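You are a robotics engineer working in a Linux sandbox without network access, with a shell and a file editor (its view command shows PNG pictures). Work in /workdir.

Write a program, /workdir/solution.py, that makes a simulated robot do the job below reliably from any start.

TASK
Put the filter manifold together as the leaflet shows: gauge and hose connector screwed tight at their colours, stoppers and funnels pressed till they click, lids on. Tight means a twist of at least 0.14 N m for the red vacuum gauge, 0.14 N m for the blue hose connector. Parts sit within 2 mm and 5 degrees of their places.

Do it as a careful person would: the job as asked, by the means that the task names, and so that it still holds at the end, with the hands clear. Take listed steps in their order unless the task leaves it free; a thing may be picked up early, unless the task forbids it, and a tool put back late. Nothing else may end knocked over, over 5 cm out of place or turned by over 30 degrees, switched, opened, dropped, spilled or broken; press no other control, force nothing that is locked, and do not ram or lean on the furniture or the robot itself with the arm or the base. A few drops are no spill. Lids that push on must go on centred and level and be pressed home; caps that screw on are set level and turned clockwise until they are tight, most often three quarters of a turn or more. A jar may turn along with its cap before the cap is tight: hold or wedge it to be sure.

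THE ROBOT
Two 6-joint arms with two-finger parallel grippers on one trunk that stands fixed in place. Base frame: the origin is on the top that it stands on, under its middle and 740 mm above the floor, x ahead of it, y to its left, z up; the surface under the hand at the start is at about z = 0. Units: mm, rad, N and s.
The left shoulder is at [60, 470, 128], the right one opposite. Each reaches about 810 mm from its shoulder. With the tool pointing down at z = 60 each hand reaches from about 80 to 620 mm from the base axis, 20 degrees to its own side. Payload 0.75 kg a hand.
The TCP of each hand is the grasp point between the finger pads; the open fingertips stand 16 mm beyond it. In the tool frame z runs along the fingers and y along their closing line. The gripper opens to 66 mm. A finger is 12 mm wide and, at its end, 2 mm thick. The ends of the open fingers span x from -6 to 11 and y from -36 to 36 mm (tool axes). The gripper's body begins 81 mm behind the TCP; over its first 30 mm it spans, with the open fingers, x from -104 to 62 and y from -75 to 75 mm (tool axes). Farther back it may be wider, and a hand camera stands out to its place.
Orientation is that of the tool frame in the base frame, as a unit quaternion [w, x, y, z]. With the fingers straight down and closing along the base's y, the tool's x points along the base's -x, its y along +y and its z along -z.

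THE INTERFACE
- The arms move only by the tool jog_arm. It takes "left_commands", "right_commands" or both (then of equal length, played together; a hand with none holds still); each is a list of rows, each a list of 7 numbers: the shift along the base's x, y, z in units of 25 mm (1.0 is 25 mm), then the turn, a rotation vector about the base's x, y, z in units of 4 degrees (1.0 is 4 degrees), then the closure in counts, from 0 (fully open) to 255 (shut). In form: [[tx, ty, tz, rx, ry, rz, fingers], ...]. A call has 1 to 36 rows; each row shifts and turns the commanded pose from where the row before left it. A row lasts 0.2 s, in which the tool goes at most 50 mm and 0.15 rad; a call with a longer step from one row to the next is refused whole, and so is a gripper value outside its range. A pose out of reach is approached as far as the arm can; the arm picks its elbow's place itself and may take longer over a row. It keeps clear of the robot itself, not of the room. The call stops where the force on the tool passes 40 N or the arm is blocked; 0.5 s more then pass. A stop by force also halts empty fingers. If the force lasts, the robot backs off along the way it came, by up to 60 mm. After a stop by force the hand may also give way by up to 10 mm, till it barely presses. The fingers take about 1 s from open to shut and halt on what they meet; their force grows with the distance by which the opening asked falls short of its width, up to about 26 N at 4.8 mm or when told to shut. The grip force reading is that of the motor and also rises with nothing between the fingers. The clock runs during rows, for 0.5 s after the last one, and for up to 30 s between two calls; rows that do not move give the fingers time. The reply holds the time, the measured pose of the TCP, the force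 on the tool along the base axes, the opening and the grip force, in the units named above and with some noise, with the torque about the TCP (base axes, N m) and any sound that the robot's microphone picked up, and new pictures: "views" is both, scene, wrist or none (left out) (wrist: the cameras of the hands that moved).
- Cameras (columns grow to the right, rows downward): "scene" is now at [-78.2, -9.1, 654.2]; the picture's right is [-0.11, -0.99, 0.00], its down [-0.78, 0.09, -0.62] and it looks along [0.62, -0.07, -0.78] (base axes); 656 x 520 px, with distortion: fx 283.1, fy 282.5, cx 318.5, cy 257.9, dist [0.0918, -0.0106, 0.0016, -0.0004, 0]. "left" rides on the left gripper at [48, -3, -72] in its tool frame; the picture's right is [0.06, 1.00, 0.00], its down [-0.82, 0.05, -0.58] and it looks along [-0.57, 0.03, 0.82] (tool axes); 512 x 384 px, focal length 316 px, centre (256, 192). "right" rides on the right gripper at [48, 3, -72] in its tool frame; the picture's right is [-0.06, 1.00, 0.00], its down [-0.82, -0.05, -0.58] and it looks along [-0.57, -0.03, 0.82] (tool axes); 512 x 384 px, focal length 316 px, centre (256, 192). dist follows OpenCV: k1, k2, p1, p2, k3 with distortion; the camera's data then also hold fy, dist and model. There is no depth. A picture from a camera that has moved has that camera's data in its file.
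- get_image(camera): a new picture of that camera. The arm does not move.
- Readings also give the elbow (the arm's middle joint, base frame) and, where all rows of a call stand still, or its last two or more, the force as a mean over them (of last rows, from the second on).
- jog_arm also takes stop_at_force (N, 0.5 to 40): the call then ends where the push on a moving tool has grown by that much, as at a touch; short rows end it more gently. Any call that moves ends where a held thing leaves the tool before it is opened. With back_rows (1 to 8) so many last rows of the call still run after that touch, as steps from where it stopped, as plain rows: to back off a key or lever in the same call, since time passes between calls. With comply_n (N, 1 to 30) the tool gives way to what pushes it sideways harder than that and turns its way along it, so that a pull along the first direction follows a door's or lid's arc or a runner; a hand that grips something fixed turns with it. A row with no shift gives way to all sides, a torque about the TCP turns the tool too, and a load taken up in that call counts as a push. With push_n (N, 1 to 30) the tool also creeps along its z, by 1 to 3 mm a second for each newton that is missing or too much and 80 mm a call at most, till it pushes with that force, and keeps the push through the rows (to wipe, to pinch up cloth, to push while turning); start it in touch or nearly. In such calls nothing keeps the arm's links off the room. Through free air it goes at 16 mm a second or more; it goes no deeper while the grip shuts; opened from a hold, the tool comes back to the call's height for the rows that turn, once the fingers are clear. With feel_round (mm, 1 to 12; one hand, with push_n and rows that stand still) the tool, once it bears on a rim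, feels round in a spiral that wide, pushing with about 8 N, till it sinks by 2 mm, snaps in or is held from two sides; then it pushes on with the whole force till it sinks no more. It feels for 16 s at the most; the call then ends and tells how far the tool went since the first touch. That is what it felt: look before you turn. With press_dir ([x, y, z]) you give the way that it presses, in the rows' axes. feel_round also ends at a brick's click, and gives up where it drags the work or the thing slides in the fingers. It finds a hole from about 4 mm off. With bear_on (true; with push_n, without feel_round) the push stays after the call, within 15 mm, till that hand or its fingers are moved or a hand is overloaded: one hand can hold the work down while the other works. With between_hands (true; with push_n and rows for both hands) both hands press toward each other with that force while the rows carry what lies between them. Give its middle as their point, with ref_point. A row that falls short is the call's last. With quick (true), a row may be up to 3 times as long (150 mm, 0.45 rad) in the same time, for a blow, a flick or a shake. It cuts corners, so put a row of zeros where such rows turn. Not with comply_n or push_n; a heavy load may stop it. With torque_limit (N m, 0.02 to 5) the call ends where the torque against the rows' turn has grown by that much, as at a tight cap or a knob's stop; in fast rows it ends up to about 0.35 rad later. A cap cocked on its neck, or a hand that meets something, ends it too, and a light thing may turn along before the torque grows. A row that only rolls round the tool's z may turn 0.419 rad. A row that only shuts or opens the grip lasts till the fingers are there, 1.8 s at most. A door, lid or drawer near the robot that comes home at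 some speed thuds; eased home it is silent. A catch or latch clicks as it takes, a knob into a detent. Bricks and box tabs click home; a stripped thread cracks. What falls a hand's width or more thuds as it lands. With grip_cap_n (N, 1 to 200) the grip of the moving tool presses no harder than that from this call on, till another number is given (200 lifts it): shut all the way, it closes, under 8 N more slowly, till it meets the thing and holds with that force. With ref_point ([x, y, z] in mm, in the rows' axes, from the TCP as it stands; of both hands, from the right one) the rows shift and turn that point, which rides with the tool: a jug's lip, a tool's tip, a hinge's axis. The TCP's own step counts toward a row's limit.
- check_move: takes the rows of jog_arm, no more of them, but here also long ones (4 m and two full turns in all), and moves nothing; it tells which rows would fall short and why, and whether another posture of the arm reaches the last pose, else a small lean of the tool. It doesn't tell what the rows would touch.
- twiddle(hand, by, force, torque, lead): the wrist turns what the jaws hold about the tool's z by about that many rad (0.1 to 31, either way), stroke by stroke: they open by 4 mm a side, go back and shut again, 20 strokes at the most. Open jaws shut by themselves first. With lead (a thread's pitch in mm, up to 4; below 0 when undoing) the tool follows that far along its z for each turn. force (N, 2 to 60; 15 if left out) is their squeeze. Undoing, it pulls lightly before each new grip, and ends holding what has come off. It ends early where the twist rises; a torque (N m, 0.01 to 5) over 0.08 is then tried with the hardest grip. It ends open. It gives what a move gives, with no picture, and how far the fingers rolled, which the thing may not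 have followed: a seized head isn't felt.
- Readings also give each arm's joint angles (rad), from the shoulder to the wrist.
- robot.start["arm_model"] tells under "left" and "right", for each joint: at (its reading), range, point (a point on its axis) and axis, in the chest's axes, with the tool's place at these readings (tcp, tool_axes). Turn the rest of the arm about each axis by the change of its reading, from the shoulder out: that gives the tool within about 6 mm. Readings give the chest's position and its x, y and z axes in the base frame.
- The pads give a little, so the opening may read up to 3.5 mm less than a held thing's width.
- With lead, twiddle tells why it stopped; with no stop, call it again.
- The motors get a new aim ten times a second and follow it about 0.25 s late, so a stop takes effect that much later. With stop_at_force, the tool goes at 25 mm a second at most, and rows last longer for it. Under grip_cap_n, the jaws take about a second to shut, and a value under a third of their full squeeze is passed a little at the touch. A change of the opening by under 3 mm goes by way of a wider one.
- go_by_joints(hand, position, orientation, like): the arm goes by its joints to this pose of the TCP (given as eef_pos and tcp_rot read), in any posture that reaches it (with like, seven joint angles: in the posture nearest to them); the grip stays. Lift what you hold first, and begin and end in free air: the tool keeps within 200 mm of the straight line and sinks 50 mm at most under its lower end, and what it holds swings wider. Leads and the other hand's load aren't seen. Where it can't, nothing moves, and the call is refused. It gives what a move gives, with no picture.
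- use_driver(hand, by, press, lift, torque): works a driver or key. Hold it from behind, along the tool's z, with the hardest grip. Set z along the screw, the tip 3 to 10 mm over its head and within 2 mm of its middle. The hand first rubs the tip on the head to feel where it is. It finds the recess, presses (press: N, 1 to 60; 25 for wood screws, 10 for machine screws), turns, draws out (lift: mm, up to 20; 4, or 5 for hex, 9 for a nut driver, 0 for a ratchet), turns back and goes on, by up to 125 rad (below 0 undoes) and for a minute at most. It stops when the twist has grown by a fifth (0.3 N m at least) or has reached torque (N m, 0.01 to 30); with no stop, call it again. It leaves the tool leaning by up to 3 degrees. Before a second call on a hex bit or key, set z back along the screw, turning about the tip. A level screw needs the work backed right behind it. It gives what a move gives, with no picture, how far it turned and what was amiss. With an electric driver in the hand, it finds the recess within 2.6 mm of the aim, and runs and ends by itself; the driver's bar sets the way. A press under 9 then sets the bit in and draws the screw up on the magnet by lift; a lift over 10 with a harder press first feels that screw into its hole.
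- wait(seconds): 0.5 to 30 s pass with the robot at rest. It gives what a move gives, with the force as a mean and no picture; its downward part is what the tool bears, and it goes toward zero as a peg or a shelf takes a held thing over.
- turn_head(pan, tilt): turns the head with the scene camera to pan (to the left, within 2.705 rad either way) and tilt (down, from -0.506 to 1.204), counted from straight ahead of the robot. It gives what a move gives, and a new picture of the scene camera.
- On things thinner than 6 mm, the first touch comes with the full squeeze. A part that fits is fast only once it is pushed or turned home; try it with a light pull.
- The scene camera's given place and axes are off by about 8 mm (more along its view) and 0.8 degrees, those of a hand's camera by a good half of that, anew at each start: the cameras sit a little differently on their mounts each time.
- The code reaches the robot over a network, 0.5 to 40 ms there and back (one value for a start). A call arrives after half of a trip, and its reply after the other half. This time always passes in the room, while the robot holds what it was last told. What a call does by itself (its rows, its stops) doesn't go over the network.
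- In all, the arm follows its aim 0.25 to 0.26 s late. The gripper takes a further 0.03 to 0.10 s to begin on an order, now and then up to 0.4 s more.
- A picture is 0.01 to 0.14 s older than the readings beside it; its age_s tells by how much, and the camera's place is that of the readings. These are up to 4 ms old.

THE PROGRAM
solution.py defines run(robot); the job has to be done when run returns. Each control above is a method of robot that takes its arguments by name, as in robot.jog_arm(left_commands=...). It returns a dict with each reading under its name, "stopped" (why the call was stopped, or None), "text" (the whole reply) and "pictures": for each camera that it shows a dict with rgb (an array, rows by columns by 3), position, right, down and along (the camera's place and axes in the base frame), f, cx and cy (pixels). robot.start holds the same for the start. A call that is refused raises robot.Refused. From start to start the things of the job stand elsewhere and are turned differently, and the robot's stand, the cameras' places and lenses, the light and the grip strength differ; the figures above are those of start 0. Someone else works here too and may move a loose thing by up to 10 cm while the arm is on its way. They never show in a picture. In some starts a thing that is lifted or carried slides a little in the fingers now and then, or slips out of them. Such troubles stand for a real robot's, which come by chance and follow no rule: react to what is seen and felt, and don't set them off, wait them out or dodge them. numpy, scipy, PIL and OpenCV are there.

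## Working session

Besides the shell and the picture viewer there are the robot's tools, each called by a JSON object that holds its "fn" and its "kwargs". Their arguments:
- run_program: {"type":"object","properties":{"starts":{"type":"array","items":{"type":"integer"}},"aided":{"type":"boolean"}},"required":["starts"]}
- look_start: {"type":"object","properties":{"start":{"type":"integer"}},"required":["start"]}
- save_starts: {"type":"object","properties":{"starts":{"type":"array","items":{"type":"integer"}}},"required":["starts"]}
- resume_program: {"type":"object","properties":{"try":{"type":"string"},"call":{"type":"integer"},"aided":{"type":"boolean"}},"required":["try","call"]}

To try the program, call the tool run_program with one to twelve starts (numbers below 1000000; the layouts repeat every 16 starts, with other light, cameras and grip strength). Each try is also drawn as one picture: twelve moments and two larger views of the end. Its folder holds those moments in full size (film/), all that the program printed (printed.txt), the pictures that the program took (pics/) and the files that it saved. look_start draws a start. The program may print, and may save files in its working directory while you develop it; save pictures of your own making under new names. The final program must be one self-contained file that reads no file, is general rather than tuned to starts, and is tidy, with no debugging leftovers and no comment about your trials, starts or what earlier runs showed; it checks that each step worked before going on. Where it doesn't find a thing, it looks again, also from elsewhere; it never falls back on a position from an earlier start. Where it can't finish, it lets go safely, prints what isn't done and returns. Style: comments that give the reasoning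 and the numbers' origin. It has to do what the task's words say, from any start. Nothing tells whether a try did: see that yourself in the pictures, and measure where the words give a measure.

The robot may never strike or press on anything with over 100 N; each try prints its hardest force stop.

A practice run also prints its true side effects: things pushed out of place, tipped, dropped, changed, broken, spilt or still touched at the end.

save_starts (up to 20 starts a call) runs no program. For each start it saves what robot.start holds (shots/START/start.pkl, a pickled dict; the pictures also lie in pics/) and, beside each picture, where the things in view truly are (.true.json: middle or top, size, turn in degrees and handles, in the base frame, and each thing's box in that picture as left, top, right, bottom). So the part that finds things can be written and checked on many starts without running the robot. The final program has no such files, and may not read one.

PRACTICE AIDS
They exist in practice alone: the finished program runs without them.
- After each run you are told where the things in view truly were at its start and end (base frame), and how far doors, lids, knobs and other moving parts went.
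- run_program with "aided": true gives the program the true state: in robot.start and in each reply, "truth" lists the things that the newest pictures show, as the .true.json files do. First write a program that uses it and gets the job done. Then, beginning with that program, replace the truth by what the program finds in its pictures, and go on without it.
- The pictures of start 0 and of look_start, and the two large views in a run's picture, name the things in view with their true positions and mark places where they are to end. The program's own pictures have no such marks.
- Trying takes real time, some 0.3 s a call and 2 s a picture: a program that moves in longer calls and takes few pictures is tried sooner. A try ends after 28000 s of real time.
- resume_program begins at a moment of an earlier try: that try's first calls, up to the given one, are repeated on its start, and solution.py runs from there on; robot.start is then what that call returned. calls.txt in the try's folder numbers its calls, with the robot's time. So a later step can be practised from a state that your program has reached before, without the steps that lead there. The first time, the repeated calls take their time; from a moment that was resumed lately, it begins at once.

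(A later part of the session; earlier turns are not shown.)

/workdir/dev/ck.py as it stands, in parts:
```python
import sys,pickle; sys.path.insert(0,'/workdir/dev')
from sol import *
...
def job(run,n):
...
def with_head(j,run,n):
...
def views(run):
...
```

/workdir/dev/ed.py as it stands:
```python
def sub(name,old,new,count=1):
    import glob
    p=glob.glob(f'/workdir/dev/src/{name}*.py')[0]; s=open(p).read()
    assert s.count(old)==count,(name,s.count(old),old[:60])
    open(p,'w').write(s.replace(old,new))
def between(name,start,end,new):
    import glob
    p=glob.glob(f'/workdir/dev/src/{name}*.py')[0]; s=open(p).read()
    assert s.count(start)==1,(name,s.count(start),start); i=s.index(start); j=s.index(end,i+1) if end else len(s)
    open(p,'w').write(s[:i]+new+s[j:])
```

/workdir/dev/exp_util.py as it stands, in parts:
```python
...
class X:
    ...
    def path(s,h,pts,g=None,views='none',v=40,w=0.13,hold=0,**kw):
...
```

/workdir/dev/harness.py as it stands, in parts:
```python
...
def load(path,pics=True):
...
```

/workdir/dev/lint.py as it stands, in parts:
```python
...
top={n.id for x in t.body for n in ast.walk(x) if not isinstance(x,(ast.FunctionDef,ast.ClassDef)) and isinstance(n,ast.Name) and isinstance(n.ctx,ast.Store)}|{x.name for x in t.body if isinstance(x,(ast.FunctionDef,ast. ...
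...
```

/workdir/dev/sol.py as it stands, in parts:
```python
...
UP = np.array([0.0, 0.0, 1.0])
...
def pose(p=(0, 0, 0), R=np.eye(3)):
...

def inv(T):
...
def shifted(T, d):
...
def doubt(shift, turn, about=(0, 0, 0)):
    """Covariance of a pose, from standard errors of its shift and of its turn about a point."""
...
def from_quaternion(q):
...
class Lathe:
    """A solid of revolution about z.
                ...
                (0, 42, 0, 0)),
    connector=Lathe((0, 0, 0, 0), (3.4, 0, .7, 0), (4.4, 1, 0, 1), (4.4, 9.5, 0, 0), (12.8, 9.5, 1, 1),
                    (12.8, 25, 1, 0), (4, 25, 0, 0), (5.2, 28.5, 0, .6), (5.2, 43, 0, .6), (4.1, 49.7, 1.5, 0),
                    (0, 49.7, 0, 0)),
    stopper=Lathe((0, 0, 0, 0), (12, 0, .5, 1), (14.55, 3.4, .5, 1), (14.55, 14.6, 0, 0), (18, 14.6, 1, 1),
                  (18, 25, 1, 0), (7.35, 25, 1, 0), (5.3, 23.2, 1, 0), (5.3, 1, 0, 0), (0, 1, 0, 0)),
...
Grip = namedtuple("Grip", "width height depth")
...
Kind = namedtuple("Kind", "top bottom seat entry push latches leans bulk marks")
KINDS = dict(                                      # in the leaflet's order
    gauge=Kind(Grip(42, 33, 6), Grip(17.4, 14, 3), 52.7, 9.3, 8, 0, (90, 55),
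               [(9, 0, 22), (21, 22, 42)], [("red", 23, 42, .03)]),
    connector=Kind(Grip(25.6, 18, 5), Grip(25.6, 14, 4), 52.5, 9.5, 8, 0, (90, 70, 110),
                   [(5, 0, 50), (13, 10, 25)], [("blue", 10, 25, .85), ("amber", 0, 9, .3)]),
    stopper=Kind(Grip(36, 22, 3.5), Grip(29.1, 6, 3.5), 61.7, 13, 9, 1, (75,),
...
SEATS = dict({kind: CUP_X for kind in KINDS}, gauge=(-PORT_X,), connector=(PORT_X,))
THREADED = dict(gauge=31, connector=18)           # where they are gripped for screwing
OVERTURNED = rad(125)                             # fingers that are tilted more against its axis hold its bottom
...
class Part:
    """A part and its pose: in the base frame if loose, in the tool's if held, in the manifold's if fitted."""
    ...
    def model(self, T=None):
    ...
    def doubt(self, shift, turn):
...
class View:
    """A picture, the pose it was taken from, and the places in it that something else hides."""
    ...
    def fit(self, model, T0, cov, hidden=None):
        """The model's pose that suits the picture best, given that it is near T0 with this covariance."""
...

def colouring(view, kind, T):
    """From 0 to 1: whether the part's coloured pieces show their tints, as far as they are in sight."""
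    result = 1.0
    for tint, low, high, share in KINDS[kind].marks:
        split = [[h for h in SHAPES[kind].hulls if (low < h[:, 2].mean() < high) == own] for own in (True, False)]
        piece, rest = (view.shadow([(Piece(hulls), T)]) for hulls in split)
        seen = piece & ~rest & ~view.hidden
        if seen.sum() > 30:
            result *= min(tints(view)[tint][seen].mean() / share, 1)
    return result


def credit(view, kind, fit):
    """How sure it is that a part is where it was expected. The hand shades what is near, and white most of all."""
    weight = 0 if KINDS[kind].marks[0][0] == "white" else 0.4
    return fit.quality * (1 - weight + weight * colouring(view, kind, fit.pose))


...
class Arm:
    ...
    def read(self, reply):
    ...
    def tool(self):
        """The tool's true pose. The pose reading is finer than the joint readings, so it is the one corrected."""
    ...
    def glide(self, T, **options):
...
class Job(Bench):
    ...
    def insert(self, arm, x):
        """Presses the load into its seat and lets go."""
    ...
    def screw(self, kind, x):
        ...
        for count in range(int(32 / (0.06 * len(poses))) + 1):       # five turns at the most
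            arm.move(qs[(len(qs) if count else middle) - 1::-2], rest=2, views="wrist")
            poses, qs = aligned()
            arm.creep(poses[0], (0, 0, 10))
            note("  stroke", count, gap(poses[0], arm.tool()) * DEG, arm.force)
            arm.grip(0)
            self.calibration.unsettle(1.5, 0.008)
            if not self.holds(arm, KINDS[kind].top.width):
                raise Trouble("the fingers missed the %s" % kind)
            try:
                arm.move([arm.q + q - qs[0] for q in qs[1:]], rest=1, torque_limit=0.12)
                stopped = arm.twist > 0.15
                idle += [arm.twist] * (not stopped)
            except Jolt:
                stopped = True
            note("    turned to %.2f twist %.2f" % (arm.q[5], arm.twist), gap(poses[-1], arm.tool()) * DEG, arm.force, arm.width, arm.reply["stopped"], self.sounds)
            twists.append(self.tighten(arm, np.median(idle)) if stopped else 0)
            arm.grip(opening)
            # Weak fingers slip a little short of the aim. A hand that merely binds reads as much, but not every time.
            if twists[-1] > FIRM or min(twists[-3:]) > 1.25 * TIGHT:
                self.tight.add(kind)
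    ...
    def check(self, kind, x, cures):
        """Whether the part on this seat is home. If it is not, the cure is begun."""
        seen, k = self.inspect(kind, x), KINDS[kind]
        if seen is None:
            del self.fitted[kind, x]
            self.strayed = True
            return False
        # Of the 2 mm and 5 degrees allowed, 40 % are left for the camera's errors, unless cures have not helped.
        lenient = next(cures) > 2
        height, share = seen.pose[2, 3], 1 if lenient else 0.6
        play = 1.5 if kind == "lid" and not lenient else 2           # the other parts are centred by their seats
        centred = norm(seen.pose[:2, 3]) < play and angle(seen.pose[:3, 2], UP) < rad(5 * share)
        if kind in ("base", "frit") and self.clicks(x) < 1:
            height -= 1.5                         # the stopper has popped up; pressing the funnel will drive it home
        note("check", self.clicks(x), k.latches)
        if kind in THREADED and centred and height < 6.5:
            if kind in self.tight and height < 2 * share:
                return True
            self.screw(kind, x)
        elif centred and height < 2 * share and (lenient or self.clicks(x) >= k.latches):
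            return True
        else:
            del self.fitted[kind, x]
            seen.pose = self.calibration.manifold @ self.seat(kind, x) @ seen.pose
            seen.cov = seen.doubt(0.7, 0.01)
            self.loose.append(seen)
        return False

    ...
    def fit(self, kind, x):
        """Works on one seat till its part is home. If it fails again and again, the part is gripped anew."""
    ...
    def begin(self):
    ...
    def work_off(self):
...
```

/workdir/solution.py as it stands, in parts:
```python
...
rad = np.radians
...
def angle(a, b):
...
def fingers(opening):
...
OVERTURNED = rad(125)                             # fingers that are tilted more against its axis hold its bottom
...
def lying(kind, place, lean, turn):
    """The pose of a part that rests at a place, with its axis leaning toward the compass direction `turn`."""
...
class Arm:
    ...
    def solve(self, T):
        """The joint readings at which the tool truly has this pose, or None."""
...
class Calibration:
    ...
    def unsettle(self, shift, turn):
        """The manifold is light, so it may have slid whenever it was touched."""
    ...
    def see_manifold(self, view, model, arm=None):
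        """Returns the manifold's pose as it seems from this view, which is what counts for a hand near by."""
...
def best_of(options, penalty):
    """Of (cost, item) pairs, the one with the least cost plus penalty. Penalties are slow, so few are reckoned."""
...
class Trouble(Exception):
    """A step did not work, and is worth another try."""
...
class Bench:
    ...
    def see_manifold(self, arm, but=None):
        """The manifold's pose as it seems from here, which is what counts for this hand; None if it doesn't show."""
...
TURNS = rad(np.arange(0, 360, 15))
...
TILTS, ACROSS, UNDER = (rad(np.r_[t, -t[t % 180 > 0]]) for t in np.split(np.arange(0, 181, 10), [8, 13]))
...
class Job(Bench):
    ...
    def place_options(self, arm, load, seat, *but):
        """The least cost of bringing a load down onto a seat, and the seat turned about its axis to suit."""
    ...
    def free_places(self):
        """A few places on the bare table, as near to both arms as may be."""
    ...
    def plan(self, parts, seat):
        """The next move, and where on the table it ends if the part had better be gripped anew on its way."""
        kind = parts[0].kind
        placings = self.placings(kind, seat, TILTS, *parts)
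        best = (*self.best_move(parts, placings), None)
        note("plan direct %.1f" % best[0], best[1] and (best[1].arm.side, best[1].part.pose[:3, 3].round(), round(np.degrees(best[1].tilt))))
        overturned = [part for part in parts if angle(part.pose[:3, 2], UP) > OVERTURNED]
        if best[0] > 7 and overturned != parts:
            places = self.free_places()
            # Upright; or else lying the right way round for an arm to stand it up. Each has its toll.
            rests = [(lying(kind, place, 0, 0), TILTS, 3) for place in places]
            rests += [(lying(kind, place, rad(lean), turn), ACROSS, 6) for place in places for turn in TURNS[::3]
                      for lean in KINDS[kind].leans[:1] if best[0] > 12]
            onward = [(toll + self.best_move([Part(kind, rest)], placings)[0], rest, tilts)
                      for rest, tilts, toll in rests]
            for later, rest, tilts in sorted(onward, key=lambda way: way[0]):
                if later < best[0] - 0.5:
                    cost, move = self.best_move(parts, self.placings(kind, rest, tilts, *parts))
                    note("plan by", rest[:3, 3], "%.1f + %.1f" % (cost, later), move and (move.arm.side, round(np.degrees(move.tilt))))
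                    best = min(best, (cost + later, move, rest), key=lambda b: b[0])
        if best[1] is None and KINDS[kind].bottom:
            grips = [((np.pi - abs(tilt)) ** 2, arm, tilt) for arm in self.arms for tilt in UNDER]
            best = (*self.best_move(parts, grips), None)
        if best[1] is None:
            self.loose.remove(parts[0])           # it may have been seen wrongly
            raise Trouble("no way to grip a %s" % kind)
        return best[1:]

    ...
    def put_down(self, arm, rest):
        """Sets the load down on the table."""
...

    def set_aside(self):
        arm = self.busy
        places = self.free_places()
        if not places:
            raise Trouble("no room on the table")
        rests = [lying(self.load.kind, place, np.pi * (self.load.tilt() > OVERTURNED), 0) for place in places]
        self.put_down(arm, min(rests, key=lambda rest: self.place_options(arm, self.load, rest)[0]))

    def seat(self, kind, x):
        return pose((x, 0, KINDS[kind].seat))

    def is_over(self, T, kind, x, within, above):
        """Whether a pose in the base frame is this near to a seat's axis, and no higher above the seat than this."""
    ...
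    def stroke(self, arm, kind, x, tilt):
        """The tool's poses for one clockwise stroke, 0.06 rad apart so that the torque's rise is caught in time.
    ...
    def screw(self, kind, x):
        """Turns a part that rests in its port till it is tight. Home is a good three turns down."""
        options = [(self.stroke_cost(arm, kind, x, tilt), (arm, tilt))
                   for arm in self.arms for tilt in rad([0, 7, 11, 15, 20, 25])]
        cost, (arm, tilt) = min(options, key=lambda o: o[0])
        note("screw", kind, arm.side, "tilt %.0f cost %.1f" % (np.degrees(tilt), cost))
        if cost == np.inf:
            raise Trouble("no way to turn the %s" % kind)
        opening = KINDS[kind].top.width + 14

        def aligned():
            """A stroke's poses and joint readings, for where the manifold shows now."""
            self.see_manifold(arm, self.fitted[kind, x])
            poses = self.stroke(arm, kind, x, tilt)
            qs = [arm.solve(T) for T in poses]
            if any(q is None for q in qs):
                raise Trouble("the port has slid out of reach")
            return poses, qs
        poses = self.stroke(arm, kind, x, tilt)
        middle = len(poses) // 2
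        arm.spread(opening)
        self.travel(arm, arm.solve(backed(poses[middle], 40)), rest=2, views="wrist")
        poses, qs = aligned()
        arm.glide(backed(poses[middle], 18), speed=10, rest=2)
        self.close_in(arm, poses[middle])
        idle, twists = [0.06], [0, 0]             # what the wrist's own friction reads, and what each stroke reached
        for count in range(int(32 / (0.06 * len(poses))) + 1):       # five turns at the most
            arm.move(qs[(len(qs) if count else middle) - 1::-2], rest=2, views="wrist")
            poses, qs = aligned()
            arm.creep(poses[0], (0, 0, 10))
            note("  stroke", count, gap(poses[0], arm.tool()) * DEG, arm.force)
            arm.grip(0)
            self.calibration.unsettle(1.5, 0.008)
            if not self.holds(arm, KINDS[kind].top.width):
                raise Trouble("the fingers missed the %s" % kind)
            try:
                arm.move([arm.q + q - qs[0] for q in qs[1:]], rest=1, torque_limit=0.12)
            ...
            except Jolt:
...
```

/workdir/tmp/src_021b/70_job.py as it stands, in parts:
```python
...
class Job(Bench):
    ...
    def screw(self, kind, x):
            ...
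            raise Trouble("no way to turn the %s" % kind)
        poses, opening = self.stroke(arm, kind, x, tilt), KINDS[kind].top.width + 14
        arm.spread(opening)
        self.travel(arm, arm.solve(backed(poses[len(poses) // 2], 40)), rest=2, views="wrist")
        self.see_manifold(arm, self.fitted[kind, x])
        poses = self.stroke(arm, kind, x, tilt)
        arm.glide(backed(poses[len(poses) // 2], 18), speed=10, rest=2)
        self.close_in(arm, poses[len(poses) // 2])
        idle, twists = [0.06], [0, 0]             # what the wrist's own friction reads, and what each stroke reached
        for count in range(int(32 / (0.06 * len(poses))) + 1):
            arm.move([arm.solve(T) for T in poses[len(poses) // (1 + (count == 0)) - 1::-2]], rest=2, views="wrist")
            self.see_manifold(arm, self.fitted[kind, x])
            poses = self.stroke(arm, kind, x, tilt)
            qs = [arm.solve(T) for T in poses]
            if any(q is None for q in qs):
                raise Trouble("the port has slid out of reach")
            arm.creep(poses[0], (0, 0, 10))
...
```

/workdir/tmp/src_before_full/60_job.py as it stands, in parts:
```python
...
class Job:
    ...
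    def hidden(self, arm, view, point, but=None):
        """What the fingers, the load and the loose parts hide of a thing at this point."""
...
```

```bash
cd /workdir && cat > tmp/e24.py <<'E'
import sys; sys.path.insert(0,'/workdir/dev')
from ed import *
between('20',"    connector=Lathe(","    stopper=Lathe(","""    connector=Lathe((0, 0, 0, 0), (3.8, 0, .7, 0), (4.8, 1, 0, 1), (4.8, 10.8, 0, 0), (12.6, 10.8, 1, 1),
                    (12.6, 25.8, 1, 0), (4, 25.8, 0, .6), (4, 32.6, 0, 0), (5.2, 32.6, 0, .6), (4, 38.7, 0, 0),
                    (5.2, 38.7, 0, .6), (4, 44.9, 0, 0), (5.2, 44.9, 0, .6), (4, 51, 1.5, 0), (0, 51, 0, 0)),
""")
sub('25',"""Kind(Grip(25.6, 18, 5), Grip(25.6, 14, 4), 52.5, 9.5, 8, 0, (90, 70, 110),
                   [(5, 0, 50), (13, 10, 25)], [("blue", 10, 25, .85), ("amber", 0, 9, .3)]),""",
"""Kind(Grip(25.6, 19, 5), Grip(25.6, 15, 4), 51.4, 10.6, 8, 0, (90, 70, 110),
                   [(5, 0, 51), (13, 11, 26)], [("blue", 11, 26, .85), ("amber", 0, 10, .3)]),""")
sub('25',"gauge=31, connector=18","gauge=31, connector=19")
E
cp dev/sol.py tmp/sol_old.py; python tmp/e24.py; python dev/build.py; cat > dev/t_insp.py <<'E'
import sys,glob,os; sys.path.insert(0,'/workdir/dev')
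from ck import *
out=[]
for d in sorted(glob.glob('/workdir/runs/02[12]_*')):
    run=os.path.basename(d); V=[v for v in views(run) if v['rest'][1]=='inspect' and v['rest'][2]=='connector']; L=load(d+'/log.pkl',pics=False)
    old={int(l.split()[0]):l for l in open(d+'/notes.txt') if ' inspect connector' in l}
    row=[]
    for v in (V[0],V[-1]):
        side=v['rest'][0]; p=dict(L[v['n']]['r']['pictures'][side]); p['rgb']=cv2.imdecode(p['rgb'],1)
        view=View(p,v['pose']); view.hidden=np.unpackbits(v['hidden']).reshape(view.hidden.shape).astype(bool); view.screens=v['rest'][4]
        part=Part('connector',shifted(v['rest'][3],(KINDS['connector'].seat-52.5)*UP))
        f=view.fit(part.model(pose()),shifted(part.pose,UP),part.doubt((.5,.5,2),.008))
        import re; o=old[v['n']]
        row+=[float(re.findall(r"'(0\.\d+)'",o)[0])*10,float(re.findall(r'array\(\[([^\]]*)\]',o)[0].split(',')[2]),f.quality*10,(inv(part.pose)@f.pose)[2,3],colouring(view,'connector',f.pose)]
    out.append(row)
A=np.array(out); print('q old, z old, q new, z new, colour (rest | tight)'); print(A.mean(0)); print(A.std(0)); print(A.min(0)); print(A.max(0))
E
python dev/t_insp.py; cat dev/t_id7.py | head -40
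python - <<'E'
import sys,glob,os,re; sys.path.insert(0,'/workdir/dev')
from ck import *
for d in sorted(glob.glob('/workdir/runs/0[12]*')):
    if not os.path.exists(d+'/notes.txt'): continue
    ns=[int(l.split()[0]) for l in open(d+'/notes.txt') if 'TROUBLE' in l and "'out of reach" in l]
    if not ns or os.path.basename(d)<'020': continue
    L=load(d+'/log.pkl',pics=False)
    for n in ns:
        e=L[n]; side='left' if 'left_commands' in e['kw'] else 'right'; r=e['r']
        print(os.path.basename(d),n,side,r[side+'_eef_pos'],from_quaternion(r[side+'_tcp_rot'])[:,2]*10,r[side+'_joint angles'],r[side+'_width'],[l for l in r['text'].split('\n') if 'reach' in l][0][:330])
E
```

```text
q old, z old, q new, z new, colour (rest | tight)
[6.7 5.  7.4 5.4 0.7 6.7 0.4 7.4 0.6 1. ]
[0.4 0.2 0.4 0.2 0.5 0.3 0.3 0.4 0.2 0. ]
[ 5.8  4.5  6.2  5.2  0.   6.4 -0.2  6.4  0.2  1. ]
[7.4 5.3 8.1 5.7 1.  7.3 0.9 8.1 1.  1. ]
from t_id6 import *
import re
for run in sys.argv[1:]:
    L,G=groups(run); old={int(l.split()[0]):l for l in open(f'/workdir/runs/{run}/notes.txt') if ' examine ' in l}
    for vs in G:
        n=vs[-1]['n']; m=[old[k] for k in (n,n+1) if k in old]
        if not m: continue
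        s0=float(re.search(r'score (\S+)',m[0]).group(1))
        if s0<0.35: continue
        V=[mk(L,v) for v in vs]; score,part=ident(V,vs[0]['rest'][2],vs[0]['rest'][3])
        mid=apply(part.pose,(SHAPES[part.kind].points[:,2].max()/2)*UP)
        real=part.kind in THREADED or any(part.kind in t['name'] and norm(np.array(t['centre'])-mid)<16 for v in vs for t in L[v['n']]['r']['truth'])
        print(run[9:],n,part.kind,int(real),'%.2f %.2f'%(s0,score),'%.0f'%np.degrees(angle(part.pose[:3,2],UP)),*[len(w.outline(part.model(pose()),part.pose,w.hidden)[0]) for w in (V[0],V[-1])],flush=True)
021_start98 404 left [191.3, 382.6, 43.7] [ -0.2  -0.4 -10. ] [0.527, -0.476, 0.0, 2.684, 0.059, 0.929, 0.45] 49.9 left hand out of reach, approached as far as the arm can: row 1 (row 1: the arm would meet the robot's body; short by 6.0 mm and 0.0 rad)
022_start113 159 right [229.7, -443.5, 24.8] [ 1.8  0.5 -9.8] [0.122, -0.487, 0.0, 2.787, 0.045, 0.663, 0.126] 40.0 right hand out of reach, approached as far as the arm can: row 1 (row 1: the arm would meet the robot's body; short by 3.0 mm and 0.0 rad)
022_start114 521 left [188.4, 383.2, 43.9] [ -0.3  -0.4 -10. ] [0.525, -0.482, 0.0, 2.688, 0.066, 0.939, 0.403] 49.7 left hand out of reach, approached as far as the arm can: row 1 (row 1: the arm would meet the robot's body; short by 5.0 mm and 0.0 rad)
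022_start114 533 left [179.0, 362.9, 45.0] [ 3.   2.8 -9.1] [1.225, -0.354, 0.0, 2.667, -0.452, 1.047, 0.023] 50.1 left hand out of reach, approached as far as the arm can: row 1 (row 1: the arm would meet the robot's body; short by 8.0 mm and 0.017 rad)
```

```bash
cd /workdir && cat > tmp/e25.py <<'E'
import sys; sys.path.insert(0,'/workdir/dev')
from ed import *
sub('25',"51.4, 10.6, 8","51.8, 10.2, 8")
sub('35','''def colouring(view, kind, T):
    """From 0 to 1: whether the part's coloured pieces show their tints, as far as they are in sight."""
    result = 1.0
    for tint, low, high, share in KINDS[kind].marks:''','''def colouring(view, kind, T, pieces=2):
    """From 0 to 1: whether so many of the part's coloured pieces show their tints, as far as they are in sight."""
    result = 1.0
    for tint, low, high, share in KINDS[kind].marks[:pieces]:''')
sub('35',"weight * colouring(view, kind, fit.pose))","weight * colouring(view, kind, fit.pose, 1))")
E
python tmp/e25.py; for s in 118 119; do echo == $s; awk '/ screw /{f=1} /STEP stopper/{f=0} f' runs/022_start$s/notes.txt | grep -E "screw|stroke|turned|manifold|TROUBLE" | sed -E 's/manifold q ([0-9.]+) n ([0-9]+) \[[^]]*\]/M/; s/ +/ /g; s/None \[\]//' | cut -c1-110 | awk '/ screw /{t=($6>0)} t' | paste -sd' ' | sed 's/ [0-9]* M/\nM/g' | cut -c1-210 | head -19; done
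```

```text
== 118
88 screw gauge right tilt 7 cost 2.8
M [334.4 -68.6]
M [334.7 -68.2] 95 stroke 0 [-0.2 0.7 -0.9 0.1 -0.1 0. ] [-11.9 -10.6 -3.5] 98 turned to -0.48 twist -0.04 [ -0.4 1.3 0.9 0.1 -0.1 -71. ] [-10.9 -9.4 -4.2] 40.5 stopped in row 4 (right h
M [335.1 -67.7] 113 stroke 1 [-1.1 0.5 0.6 0.2 -0.1 0. ] [-7.8 -5.6 -1.2] 116 turned to 0.82 twist 0.01 [ 2.4 -1.1 1. 0.3 -0.3 0. ] [-10.8 -9.9 -0.4] 41.0 
M [334.9 -67.9] 120 stroke 2 [-1.6 0.9 3.8 0. 0.3 0. ] [1.6 0.9 1.2] 123 turned to 0.81 twist 0.05 [ 0.5 1.1 3.9 0.1 -0.1 -0.5] [-12.9 -14.2 0.3] 40.3 
M [335.1 -69. ] 127 stroke 3 [ 0.2 0. -0.1 0.1 0.1 -0.4] [-11. -10.8 -2.4] 130 turned to 0.80 twist 0.05 [ 0.4 0.4 0. 0.1 -0.3 -0.7] [-1.7 -2. 1.4] 40.8 
M [335.1 -69.9] 134 stroke 4 [-0.7 0.2 0.4 0.1 0.3 -0.1] [-3.7 -3.7 1.3] 137 turned to 0.80 twist 0.07 [ 0.7 0.5 2.8 0.2 -0.1 -0.8] [-6.8 -6.4 0.5] 40.9 
M [335.2 -70.5] 141 stroke 5 [ 0.9 1.1 0.2 0.1 -0. -0.1] [-10.3 -9.4 -1.4] 144 turned to 0.81 twist 0.03 [ 2.3 1.5 0.6 0.5 -0.3 -0.3] [-5.6 -6.7 1. ] 40.3 
M [334.7 -71.7] 148 stroke 6 [-0.6 1.3 -0.7 0.4 0.1 0.1] [-7.4 -6.2 -0.4] 151 turned to 0.81 twist 0.04 [ 1.7 4. -0.6 0.3 -0.3 -0.1] [ -9.6 -10.5 -3.6] 40.6 
M [333.9 -74. ] 155 stroke 7 [-2. -1.4 -0.9 -0.3 0.4 -1.1] [-11.4 -9.8 -1.6] 158 turned to 0.79 twist 0.02 [-2. 5.8 -0.7 0.2 -0.2 -0.8] [ -8.3 -13.9 -2.5] 40.6  161 manifold None None [333.9 -74. ] 162 stroke 8
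M [329.1 -85.9]
== 119
166 screw connector right tilt 11 cost 3.5
M [336.1 -63.1]
M [336.1 -63.2] 172 stroke 0 [-0.1 0.4 -0. -0.2 0.2 -0.1] [-10.6 -11.2 -2. ] 175 turned to 0.74 twist -0.00 [ 1.1 0.6 0.4 0.2 -0.1 -0.3] [-10.2 -13.3 -0.5] 24.8 
M [336.5 -64. ] 179 stroke 1 [-0.1 -0. -0.3 0.1 0.1 -0. ] [-13. -12.8 -2.8] 182 turned to 0.75 twist 0.06 [ 0.8 -0.6 -0.1 -0.2 -0.3 -0.1] [-3.8 -4.9 -0.3] 24.4 
M [336.5 -64.4] 186 stroke 2 [-1.3 1.2 -0.2 0.3 0. 0.1] [-10.7 -11.6 -2.1] 189 turned to 0.75 twist 0.03 [ 1.2 -1.1 0.5 -0. 0.1 -0.4] [5.8 8.2 7.4] 24.3 
M [336.6 -64.1] 193 stroke 3 [-1.4 0.6 -0. -0. 0. 0. ] [-9.6 -9.5 -0.3] 196 turned to 0.74 twist -0.02 [ 0.1 3.1 3. 0.2 -0.4 -0.1] [-13.5 -16.6 0. ] 24.5 
M [336.3 -66.5] 200 stroke 4 [-0.9 -0.4 -1.3 -0. -0.1 -1.2] [-0.2 0.7 2.3] 203 turned to 0.74 twist -0.01 [-0.1 3. -0.6 0.3 -0.5 -0.5] [-4.8 -6.8 3.6] 24.3 
M [336.3 -68.3] 207 stroke 5 [ 0.6 -1.5 -0.5 0.1 -0.1 -1.3] [-5.1 -3.3 -0.8] 210 turned to 0.74 twist 0.03 [-1. 2.7 3.6 0.7 -0.4 -0.8] [-11.8 -14.7 0.3] 24.6 
M [336.2 -70.5] 214 stroke 6 [ 0.2 -0.8 -0.2 0.1 -0.1 -0.4] [-14.1 -11.9 -2.9] 217 turned to 0.76 twist -0.00 [-0.6 4.1 0.3 0.4 -0.6 0.3] [-12.8 -15.2 -0.2] 24.4 
M [336.4 -73.1] 221 stroke 7 [-0.1 -1.3 0.9 0.1 -0.1 -2.1] [-8.3 -7.2 -1.2] 224 turned to 0.73 twist -0.05 [-0.5 3.8 1.1 0.8 -1.2 -1.2] [-16.2 -18.5 0. ] 24.3 
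M [336.2 -75.5] 228 stroke 8 [ 0.2 -0.6 0.3 0.2 -0.3 -2.1] [-8.5 -7.2 -1.8] 231 turned to 0.72 twist -0.01 [-0.2 3.7 0.6 0.7 -1.1 -1.7] [-14.3 -17.7 -0.1] 24.3 
M [335.9 -78. ] 235 stroke 9 [-1.3 -1.2 2.1 0.2 -0.2 -2. ] [4.4 4.8 3. ] 238 turned to 0.73 twist -0.03 [-0.2 2.6 2.3 0.7 -1.4 -1.2] [-14.5 -15.8 0. ] 24.5 
M [335.9 -80.1] 242 stroke 10 [-0.3 0.1 -0.8 0.2 -0.3 -1.5] [-11.7 -10.2 -3.5] 245 turned to 0.74 twist 0.04 [-0.2 2.1 -0.3 0.1 -0.7 -1.2] [-6.9 -7.9 0.1] 24.5 
M [335.9 -81.6] 249 stroke 11 [-0.1 -0.7 -1.3 0. 0.1 -1.1] [-8.1 -7.3 -0.8] 252 turned to 0.75 twist -0.02 [ 0.3 1.9 0.1 0. -0.6 -0.9] [-11.3 -11.1 -0.5] 24.3 
M [335.6 -83. ] 256 stroke 12 [-0.5 -0.4 -0.6 -0.1 -0.1 -0.9] [-9.8 -7.9 -1.3] 259 turned to 0.72 twist 0.03 [-0.4 5.6 -0. 1. -0.6 -2. ] [ -8.5 -10. -7.3] 24.4 stopped in row 25 (right hand
M [335.2 -85.4]
```

```bash
cd /workdir && cat > tmp/e26.py <<'E'
import sys; sys.path.insert(0,'/workdir/dev')
from ed import *
between('70',"        opening = KINDS[kind].top.width + 14\n\n        def aligned","        middle = len(poses) // 2",'''        poses, opening = self.stroke(arm, kind, x, tilt), KINDS[kind].top.width + 14
        first = poses[0][:3, 3]

        def aligned():
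            """A stroke's poses and joint readings, for where the manifold shows now."""
            self.see_manifold(arm, self.fitted[kind, x])
            poses = self.stroke(arm, kind, x, tilt)
            # A tilted hand drags the port by some 4 mm a stroke, so it leads it back toward where it was at first.
            back = (first - poses[0][:3, 3]).clip(-4, 4) * (tilt > 0)
            poses = [shifted(T, back * k / len(poses)) for k, T in enumerate(poses)]
            qs = [arm.solve(T) for T in poses]
            if any(q is None for q in qs):
                raise Trouble("the port has slid out of reach")
            return poses, qs
''')
sub('70',"            self.calibration.unsettle(1.5, 0.008)\n","            self.calibration.unsettle(*((2.5, 0.018) if tilt else (1.5, 0.008)))\n")
sub('70',"""        placings = self.placings(kind, seat, TILTS, *parts)
        best = (""","""        # The hand's camera leans 35 degrees more than the fingers. Once it looks upward, the seat is out of its sight.
        placings = [(cost + 4 * (tilt > rad(55)), arm, tilt)
                    for cost, arm, tilt in self.placings(kind, seat, TILTS, *parts)]
        best = (""")
between('70',"    def set_aside(self):","    def seat(self",'''    def set_aside(self):
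        """Puts the load on the table: standing if the grip allows it, or else lying."""
        arm, load, places = self.busy, self.load, self.free_places()
        rests = [(0, lying(load.kind, place, np.pi * (load.tilt() > OVERTURNED), 0)) for place in places]
        rests += [(8, lying(load.kind, place, rad(lean), turn))
                  for place in places for turn in TURNS[::3] for lean in KINDS[load.kind].leans[:1]]
        rest = best_of(rests, lambda rest: self.place_options(arm, load, rest)[0])[1]
        if rest is None:
            raise Trouble("no room to put the %s down" % load.kind)
        self.put_down(arm, rest)

''')
E
python tmp/e26.py; python dev/build.py final; python dev/lint.py; awk 'length>120{print FILENAME":"FNR": "$0}' solution.py;  python dev/build.py dev; cat > tmp/t.py <<'E'
import sys; sys.path.insert(0,'/workdir/dev')
from ck import *
import time
run='022_start114'
import glob
cks=sorted(int(f.split('ck_')[1][:-4]) for f in glob.glob(f'runs/{run}/ck_*')); print(cks[:16])
for n in [c for c in cks if 150<c<300]:
    j=job(run,n); arm=j.busy; ld=j.load; with_head(j,run,n); j.busy=arm; j.park=lambda a:None
    j.put_down=lambda a,rest: print(n,a.side,rest[:3,3],np.degrees(angle(rest[:3,2],UP)),j.place_options(a,ld,rest)[0])
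    t=time.time(); j.set_aside(); print(time.time()-t)
E
python tmp/t.py; for r in 021_start98 022_start113 022_start117 022_start120; do python dev/t_id7.py $r | grep -E "connector"; done
```

```text
once: []
unused in move {'row'}
3 blanks 1298
1868 lines
[21, 81, 91, 140, 141, 151, 165, 178, 208, 227, 259, 283, 324, 337, 357, 460]
151 right [150. 120.   0.] 0.00011459665254114654 5.386064658631112
0.2121596336364746
165 right [ 121.9 -193.1   12.6] 90.0 2.0595567101557073
0.9469807147979736
178 right [  73.1 -148.1   12.6] 90.0 2.865489216722847
0.9823431968688965
208 right [  60.  -153.5   12.6] 90.0 2.1714419687914215
1.0253925323486328
227 right [  60.  -153.5   12.6] 90.0 1.8850948739973055
0.9490203857421875
259 right [ 195.  -123.5   12.6] 90.0 4.052389917203518
0.9502298831939697
283 right [ 60. 120.   0.] 0.00011459665254114654 4.2951264797931135
0.2089383602142334
98 60 connector 1 0.60 0.59 90 64 64
113 34 connector 1 0.58 0.61 88 64 65
113 195 connector 1 0.58 0.61 88 65 65
117 40 connector 1 0.64 0.67 0 52 53
117 167 connector 1 0.71 0.76 90 63 62
120 38 connector 1 0.79 0.78 0 52 53
```

```bash
cd /workdir && python - <<'E'
p='dev/src/60_bench.py'; s=open(p).read(); open(p,'w').write(s.rstrip('\n')+'\n\n\n')
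p='dev/src/70_job.py'; s=open(p).read(); open(p,'w').write(s.lstrip('\n'))
E
f(){ awk -v a=$2 -v b=$3 '$1>=a && $1<=b' runs/$1/notes.txt | grep -v "travel\|TRY\|manifold q" | sed -E 's/ +/ /g' | cut -c1-170 | awk '/lower|tighten/{l=$0; c++; next} {if(l){print l " (x" c ")"; l=""; c=0} print}'; }; f 022_start120 82 135; echo; f 022_start120 284 314
```

```text
83 plan by [225. 0. 0.] 17.9 + 3.0 ('right', 70)
83 plan by [105. 90. 0.] 17.0 + 3.0 ('right', 70)
83 plan by [135. 0. 0.] 17.5 + 3.0 ('right', 70)
83 plan by [ 30. 135. 0.] 17.1 + 3.0 ('right', 70)
83 plan by [ 90. -105. 0.] 16.8 + 3.2 ('right', 70)
83 plan by [180. -75. 0.] 17.3 + 3.2 ('right', 70)
83 pick gauge right tilt -60
84 part gauge q 0.84 n 147 colour 1.00 [-0.8 -0.9 0.5 1.5 2.1 -0.2] at [ 295. -321.9 27.7]
85 part gauge q 0.86 n 181 colour 1.00 [ 0.1 -0.3 0.1 -1.8 -2.3 -0.2] at [ 295. -322.2 27.8]
88 closed in [ 0.1 1.9 -0.8 0.3 0.2 0.1] [ 1.2 -1.7 4.2]
90 gripped 40.5
91 load ['0.89', '0.89'] mid [ 4.3 0.1 10.8] slid [-0.3 0.1 1.4] axis [ 49.6 -0.3 -28.6] w 40.5
92 load ['0.92', '0.92'] mid [ 4.1 0. 10.8] slid [-0.1 -0. -0. ] axis [ 49.6 -0.3 -28.7] w 40.5
93 load ['0.92', '0.92'] mid [ 4.2 0. 10.8] slid [ 0. -0. 0.] axis [ 49.6 -0.3 -28.7] w 40.5
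101 lower [ 0.3 -0.2 5.8 0.3 0.1 -0.2] [ 3.1 -1.4 8.7] [] (x9)
104 released [] 0
106 inspect gauge -138.3 ['0.90', '0.90'] colour 1.00 [array([-0.1, 0.1, 4.9]), array([-0.1, 0. , 5. ])] ['0.2', '0.2']
106 check 0 0
106 screw gauge left tilt 0 cost 0.1
111 closed in [-1. -0.9 0.8 -0.7 -0.2 -0.1] [-0.4 2. 2.5]
113 stroke 0 [-1.8 -0.5 1.6 0.7 0.1 -0.3] [-0.4 0.5 -4.8]
118 turned to -2.39 twist 0.02 [-4.9 0.1 -4.1 0.9 1.1 0.1] [ 6.8 -7.9 0.6] 40.6 None []
122 manifold None None [332.8 -33.2]
123 stroke 1 [ 0.8 0.4 0.6 -0.2 -0.9 0.2] [-1.8 2.2 -1. ]
125 TROUBLE gauge -138.3 Trouble('the fingers missed the gauge')
132 inspect gauge -138.3 ['0.12', '0.19'] colour 0.00 [array([ 1.4, -1. , -2.2]), array([ 4.2, -1.8, 2.4])] ['0.1', '7.7']
133 inspect gauge -138.3 ['0.17', '0.23'] colour 0.00 [array([ 0.8, -0.9, -3.5]), array([ 1.8, 0.5, -2.9])] ['0.6', '5.3']
134 inspect gauge -138.3 ['0.17', '0.21'] colour 0.00 [array([-0.8, -0.7, 1.9]), array([-2.8, 4.8, 13. ])] ['0.7', '3.2']

284 turned to 2.35 twist 0.00 [ 1.8 -1.8 -1.3 -0.8 1.1 -0.9] [3.4 5.9 0.2] 24.5 None []
289 stroke 3 [ 0.1 -1.7 -0.1 0.1 -0.1 -0.3] [ 0.1 -0.4 1.3]
294 turned to 2.21 twist -0.15 [ 1.7 -2.4 1.3 0.1 -0.3 -8.5] [1. 2.2 4.2] 24.2 stopped in row 7 (right hand): the torque grew by the amount asked; the commanded pose is n
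296 tighten q6 2.215 twist 0.39 24.1 [] (x2)
302 inspect connector 138.3 ['0.67', '0.78'] colour 0.98 [array([ 0.7, -1.1, 0.6]), array([ 1.1, -1.8, 0.9])] ['1.5', '2.4']
302 check 0 0
302 plan direct 0.0 ('right', array([ 329., -170., 53.]), 0)
302 pick connector right tilt 0
303 part connector q 0.59 n 98 colour 0.99 [ 0.6 -0.9 -1.1 -0.5 -0.9 -0.5] at [ 329.4 -171. 52.1]
304 part connector q 0.53 n 117 colour 1.00 [ 0.5 0.7 -0. 0.9 -0.2 -0.1] at [ 329.9 -170.3 52.1]
307 closed in [-0.3 0.6 -0.8 -0.2 0. 0.1] [1.5 1.9 3.1]
309 gripped 24.6
310 lower [-0. -0. -1.3 -0. -0. -0. ] [-1. 1.2 9.1] [] (x2)
313 released [] 0
314 inspect connector 138.3 ['0.68', '0.75'] colour 1.00 [array([ 0.4, -0.3, 0.3]), array([ 1.2, -2. , 1. ])] ['1.2', '2.4']
314 check 0 0
314 STEP stopper 82.8 clock 953.7
314 plan direct 0.2 ('right', array([197., 92., 0.]), 10)
314 pick stopper right tilt 10
```

```bash
cd /workdir && python - <<'E'
import sys,glob,re; sys.path.insert(0,'/workdir/dev')
from ck import *
np.set_printoptions(precision=3)
L=load('runs/022_start120/log.pkl',pics=False)
for e in L[107:124]:
    r=e['r']; c=np.array(e['kw'].get('left_commands',[[0]*7]))
    print(e['n'],len(c),(c[:,:3].sum(0)*25).round(1),(c[:,3:6].sum(0)*4).round(1),c[-1,6],r['left_eef_pos'],np.delete(r['left_joint angles'],2),r['left_ft_force'],r['left_width'],r.get('heard',''))
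rows=[]
for d in sorted(glob.glob('runs/02[012]_*')):
    up=False
    for l in open(d+'/notes.txt'):
        w=l.split()
        if len(w)<3: continue
        if w[1]=='screw': up=w[5]=='0'; kind=w[2]
        v=re.findall(r'\[([^\]]*)\]',l)
        if up and w[1]=='stroke': a=np.array(v[0].split(),float); k=int(w[2]); f=np.array(v[1].split(),float)
        if up and w[1]=='turned':
            b=np.array(v[0].split(),float); rows.append((d[5:],int(w[0]),kind,k,a[:3],(a-b)[:3],f[2]))
for k in range(5):
    A=np.array([r[5] for r in rows if r[3]==k]); S=np.array([r[4] for r in rows if r[3]==k]); print(k,len(A),'start miss',S.mean(0).round(1),S.std(0).round(1),'moved',A.mean(0).round(1),A.std(0).round(1),'max rise',A[:,2].max().round(1))
for r in sorted(rows,key=lambda r:-r[5][2])[:10]: print(*r)
E
python dev/show.py tmp/a.png 4 0.75 - 022_start120:107,122,126-134
```

```text
107 9 [ 68.9 -41.4  -8.2] [ 13.1  15.9 -19.3] 39.0 [334.6, 112.1, 131.8] [ 0.923  0.365  1.393 -0.016  1.417  0.019] [-5.6, 7.6, -2.0] 56.2 
108 6 [ -4.6  -1.9 -23.2] [-0.4 -0.1  0. ] 39.0 [332.6, 110.1, 113.3] [ 0.929  0.37   1.447 -0.012  1.344  0.019] [2.2, -0.5, 3.9] 56.2 
109 3 [  0.7   1.8 -10.8] [ 0.7 -0.1 -0.2] 39.0 [332.4, 111.3, 102.6] [ 0.929  0.377  1.473 -0.017  1.311  0.023] [1.4, -0.8, 4.3] 56.2 
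110 2 [ 2.1  1.5 -5.2] [0.1 0.6 0. ] 39.0 [333.5, 112.9, 97.0] [ 0.923  0.389  1.475 -0.012  1.311  0.016] [-0.5, -0.6, 3.4] 56.2 
111 2 [-1.6 -2.1 -3. ] [ 0.  -0.5 -0. ] 39.0 [332.9, 111.8, 92.7] [ 0.927  0.398  1.475 -0.017  1.306  0.023] [-0.4, 2.0, 2.5] 56.2 
112 22 [-1.2 -1.5 13.3] [ -4.9   0.9 134.1] 39.0 [330.6, 109.6, 88.9] [ 0.929  0.393  1.497 -0.003  1.271  2.354] [3.8, -6.4, -2.6] 56.2 
113 3 [6.3 0.8 7.1] [-0.3 -0.4  3.9] 39.0 [333.9, 111.1, 91.8] [ 0.92   0.389  1.492 -0.003  1.276  2.412] [-0.4, 0.5, -4.8] 56.2 
114 3 [0 0 0] [0 0 0] 255 [332.7, 111.4, 92.9] [ 0.923  0.387  1.491 -0.003  1.281  2.417] [-1.7, 0.3, -0.6] 40.6 
115 1 [0 0 0] [0 0 0] 255 [332.7, 111.2, 93.2] [ 0.923  0.387  1.491 -0.003  1.283  2.417] [-2.4, 0.8, -0.4] 40.6 
116 36 [0. 0. 0.] [   3.6   -2.2 -124.3] 255.0 [336.6, 111.6, 99.6] [ 0.922  0.386  1.471 -0.017  1.3    0.255] [1.0, -0.3, -2.7] 40.6 
117 36 [0. 0. 0.] [   3.6   -2.1 -123.7] 255.0 [336.9, 110.7, 97.5] [ 0.923  0.382  1.484 -0.021  1.279 -1.906] [6.6, -8.4, 1.8] 40.6 
118 9 [0. 0. 0.] [  0.8  -0.5 -27.5] 255.0 [337.0, 110.5, 97.5] [ 0.922  0.38   1.485 -0.017  1.276 -2.389] [6.8, -7.9, 0.6] 40.6 
119 3 [0 0 0] [0 0 0] 39 [336.8, 110.4, 97.6] [ 0.922  0.38   1.485 -0.017  1.276 -2.388] [-0.9, 2.3, -0.7] 55.3 
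120 1 [0 0 0] [0 0 0] 39 [336.8, 110.4, 97.6] [ 0.922  0.38   1.485 -0.017  1.276 -2.388] [-1.1, 1.0, -1.1] 55.3 
121 36 [ -5.9   0.2 -16.5] [  3.9  -3.3 241. ] 39.0 [331.2, 109.7, 93.3] [0.925 0.398 1.471 0.    1.307 1.806] [1.4, -2.5, 1.8] 55.3 
122 7 [ 0.  0. -0.] [ 0.2 -0.8 34.4] 39.0 [331.5, 109.9, 93.0] [0.925 0.4   1.473 0.    1.304 2.409] [3.0, -3.7, 2.4] 55.3 
123 2 [-0.   0.1  0.2] [ 0.2 -0.3  0.1] 39.0 [331.3, 110.2, 92.9] [0.925 0.4   1.473 0.    1.306 2.409] [-1.8, 2.2, -1.0] 55.3 
0 66 start miss [-0.1  0.1 -0.2] [0.9 1.  1.5] moved [-0.6  0.2 -0.2] [1.4 1.  1.9] max rise 9.2
1 65 start miss [-0.3 -0.1 -0.4] [0.8 0.8 1.1] moved [-0.9  0.1 -1. ] [1.  1.1 0.6] max rise 0.7
2 64 start miss [-0.1 -0.1 -0.7] [0.8 0.9 1.2] moved [-0.9  0.2 -1.1] [1.3 1.3 0.5] max rise 0.0
3 64 start miss [-0.3 -0.1 -0.5] [0.9 0.7 1.3] moved [-1.1  0.1 -0.9] [1.3 1.1 0.6] max rise 0.6
4 21 start miss [-0.1 -0.4 -0.6] [1.  0.7 0.9] moved [-0.1 -0.6 -0.3] [1.  1.1 0.5] max rise 0.3
022_start116 180 connector 0 [ 0.2 -1.3  1.5] [ 0.9 -0.2  9.2] -0.1
022_start120 118 gauge 0 [-1.8 -0.5  1.6] [ 3.1 -0.6  5.7] -4.8
021_start101 182 connector 0 [-0.3  2.   2.3] [-0.1  2.6  5.2] -3.4
022_start123 106 gauge 0 [ 1.1 -0.9  1.5] [ 0.  -1.3  4.3] -0.3
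021_start110 193 connector 0 [ 2.2 -0.4  3.5] [ 1.6 -0.3  3.2] -4.2
020_start86 322 connector 0 [0.5 1.9 0.5] [0.9 0.2 2.7] -1.7
021_start101 99 gauge 0 [-0.3 -0.8  1.2] [-1.2 -0.2  1.2] -0.4
021_start105 199 connector 1 [ 0.4  0.8 -0.5] [-0.8  0.8  0.7] -1.8
020_start80 131 gauge 3 [ 1.1 -0.2  2.1] [1.1 0.6 0.6] -2.4
021_start97 230 connector 3 [ 0.7 -0.2 -2.8] [-0.3 -1.7  0.6] -2.9
```

View /workdir/tmp/a.png

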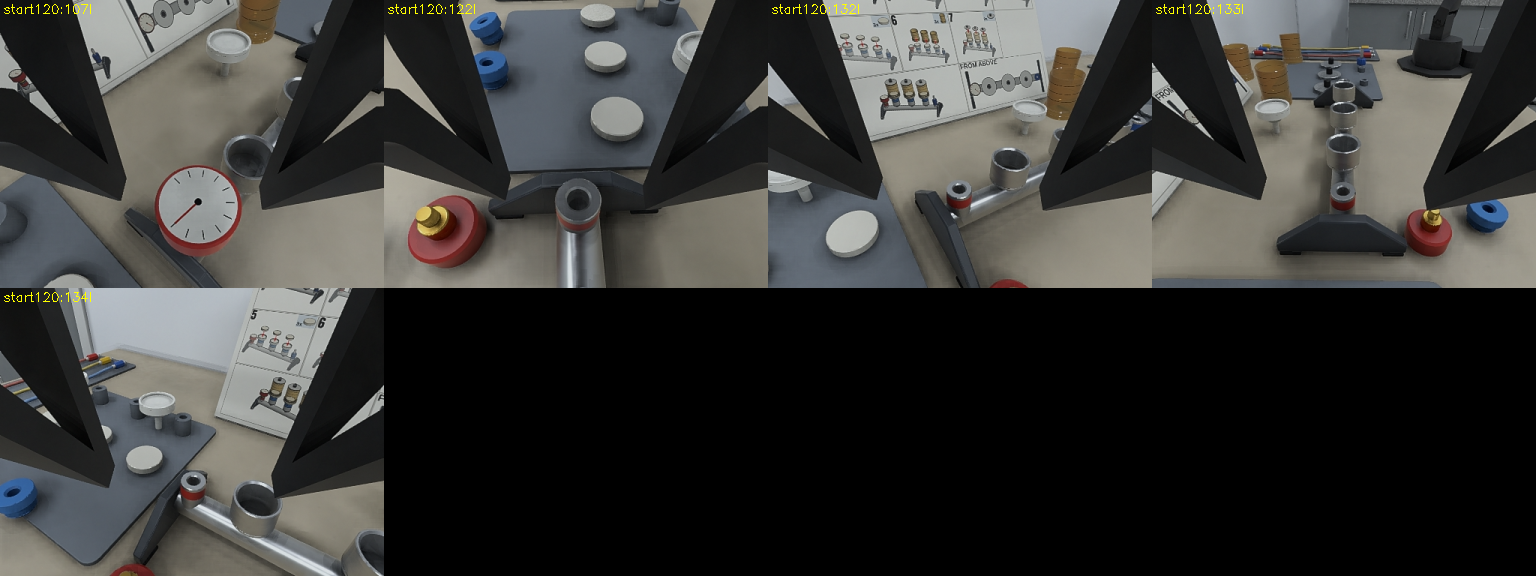

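```bash
cd /workdir && cat > tmp/e27.py <<'E'
import sys; sys.path.insert(0,'/workdir/dev')
from ed import *
sub('70',"""                raise Trouble("the fingers missed the %s" % kind)
            try:
""","""                raise Trouble("the fingers missed the %s" % kind)
            # A hand that last moved up goes on rising as it turns, and would draw the part out before the thread takes.
            arm.glide(shifted(arm.tool(), -1.5 * UP), speed=8, rest=1)
            try:
""")
sub('70',"""        play = 1.5 if kind == "lid" and not lenient else 2           # the other parts are centred by their seats
""","""        play = 3 if kind != "lid" else 2 if lenient else 1.5         # all but lids are centred by being down
""")
E
python tmp/e27.py; cat > dev/t_two.py <<'E'
def _two(self):
    self.begin(); self.todo=self.todo[:2]; self.work_off()
Job.assemble=_two
E
python dev/build.py dev test=t_two
```

```text
(no output)
```

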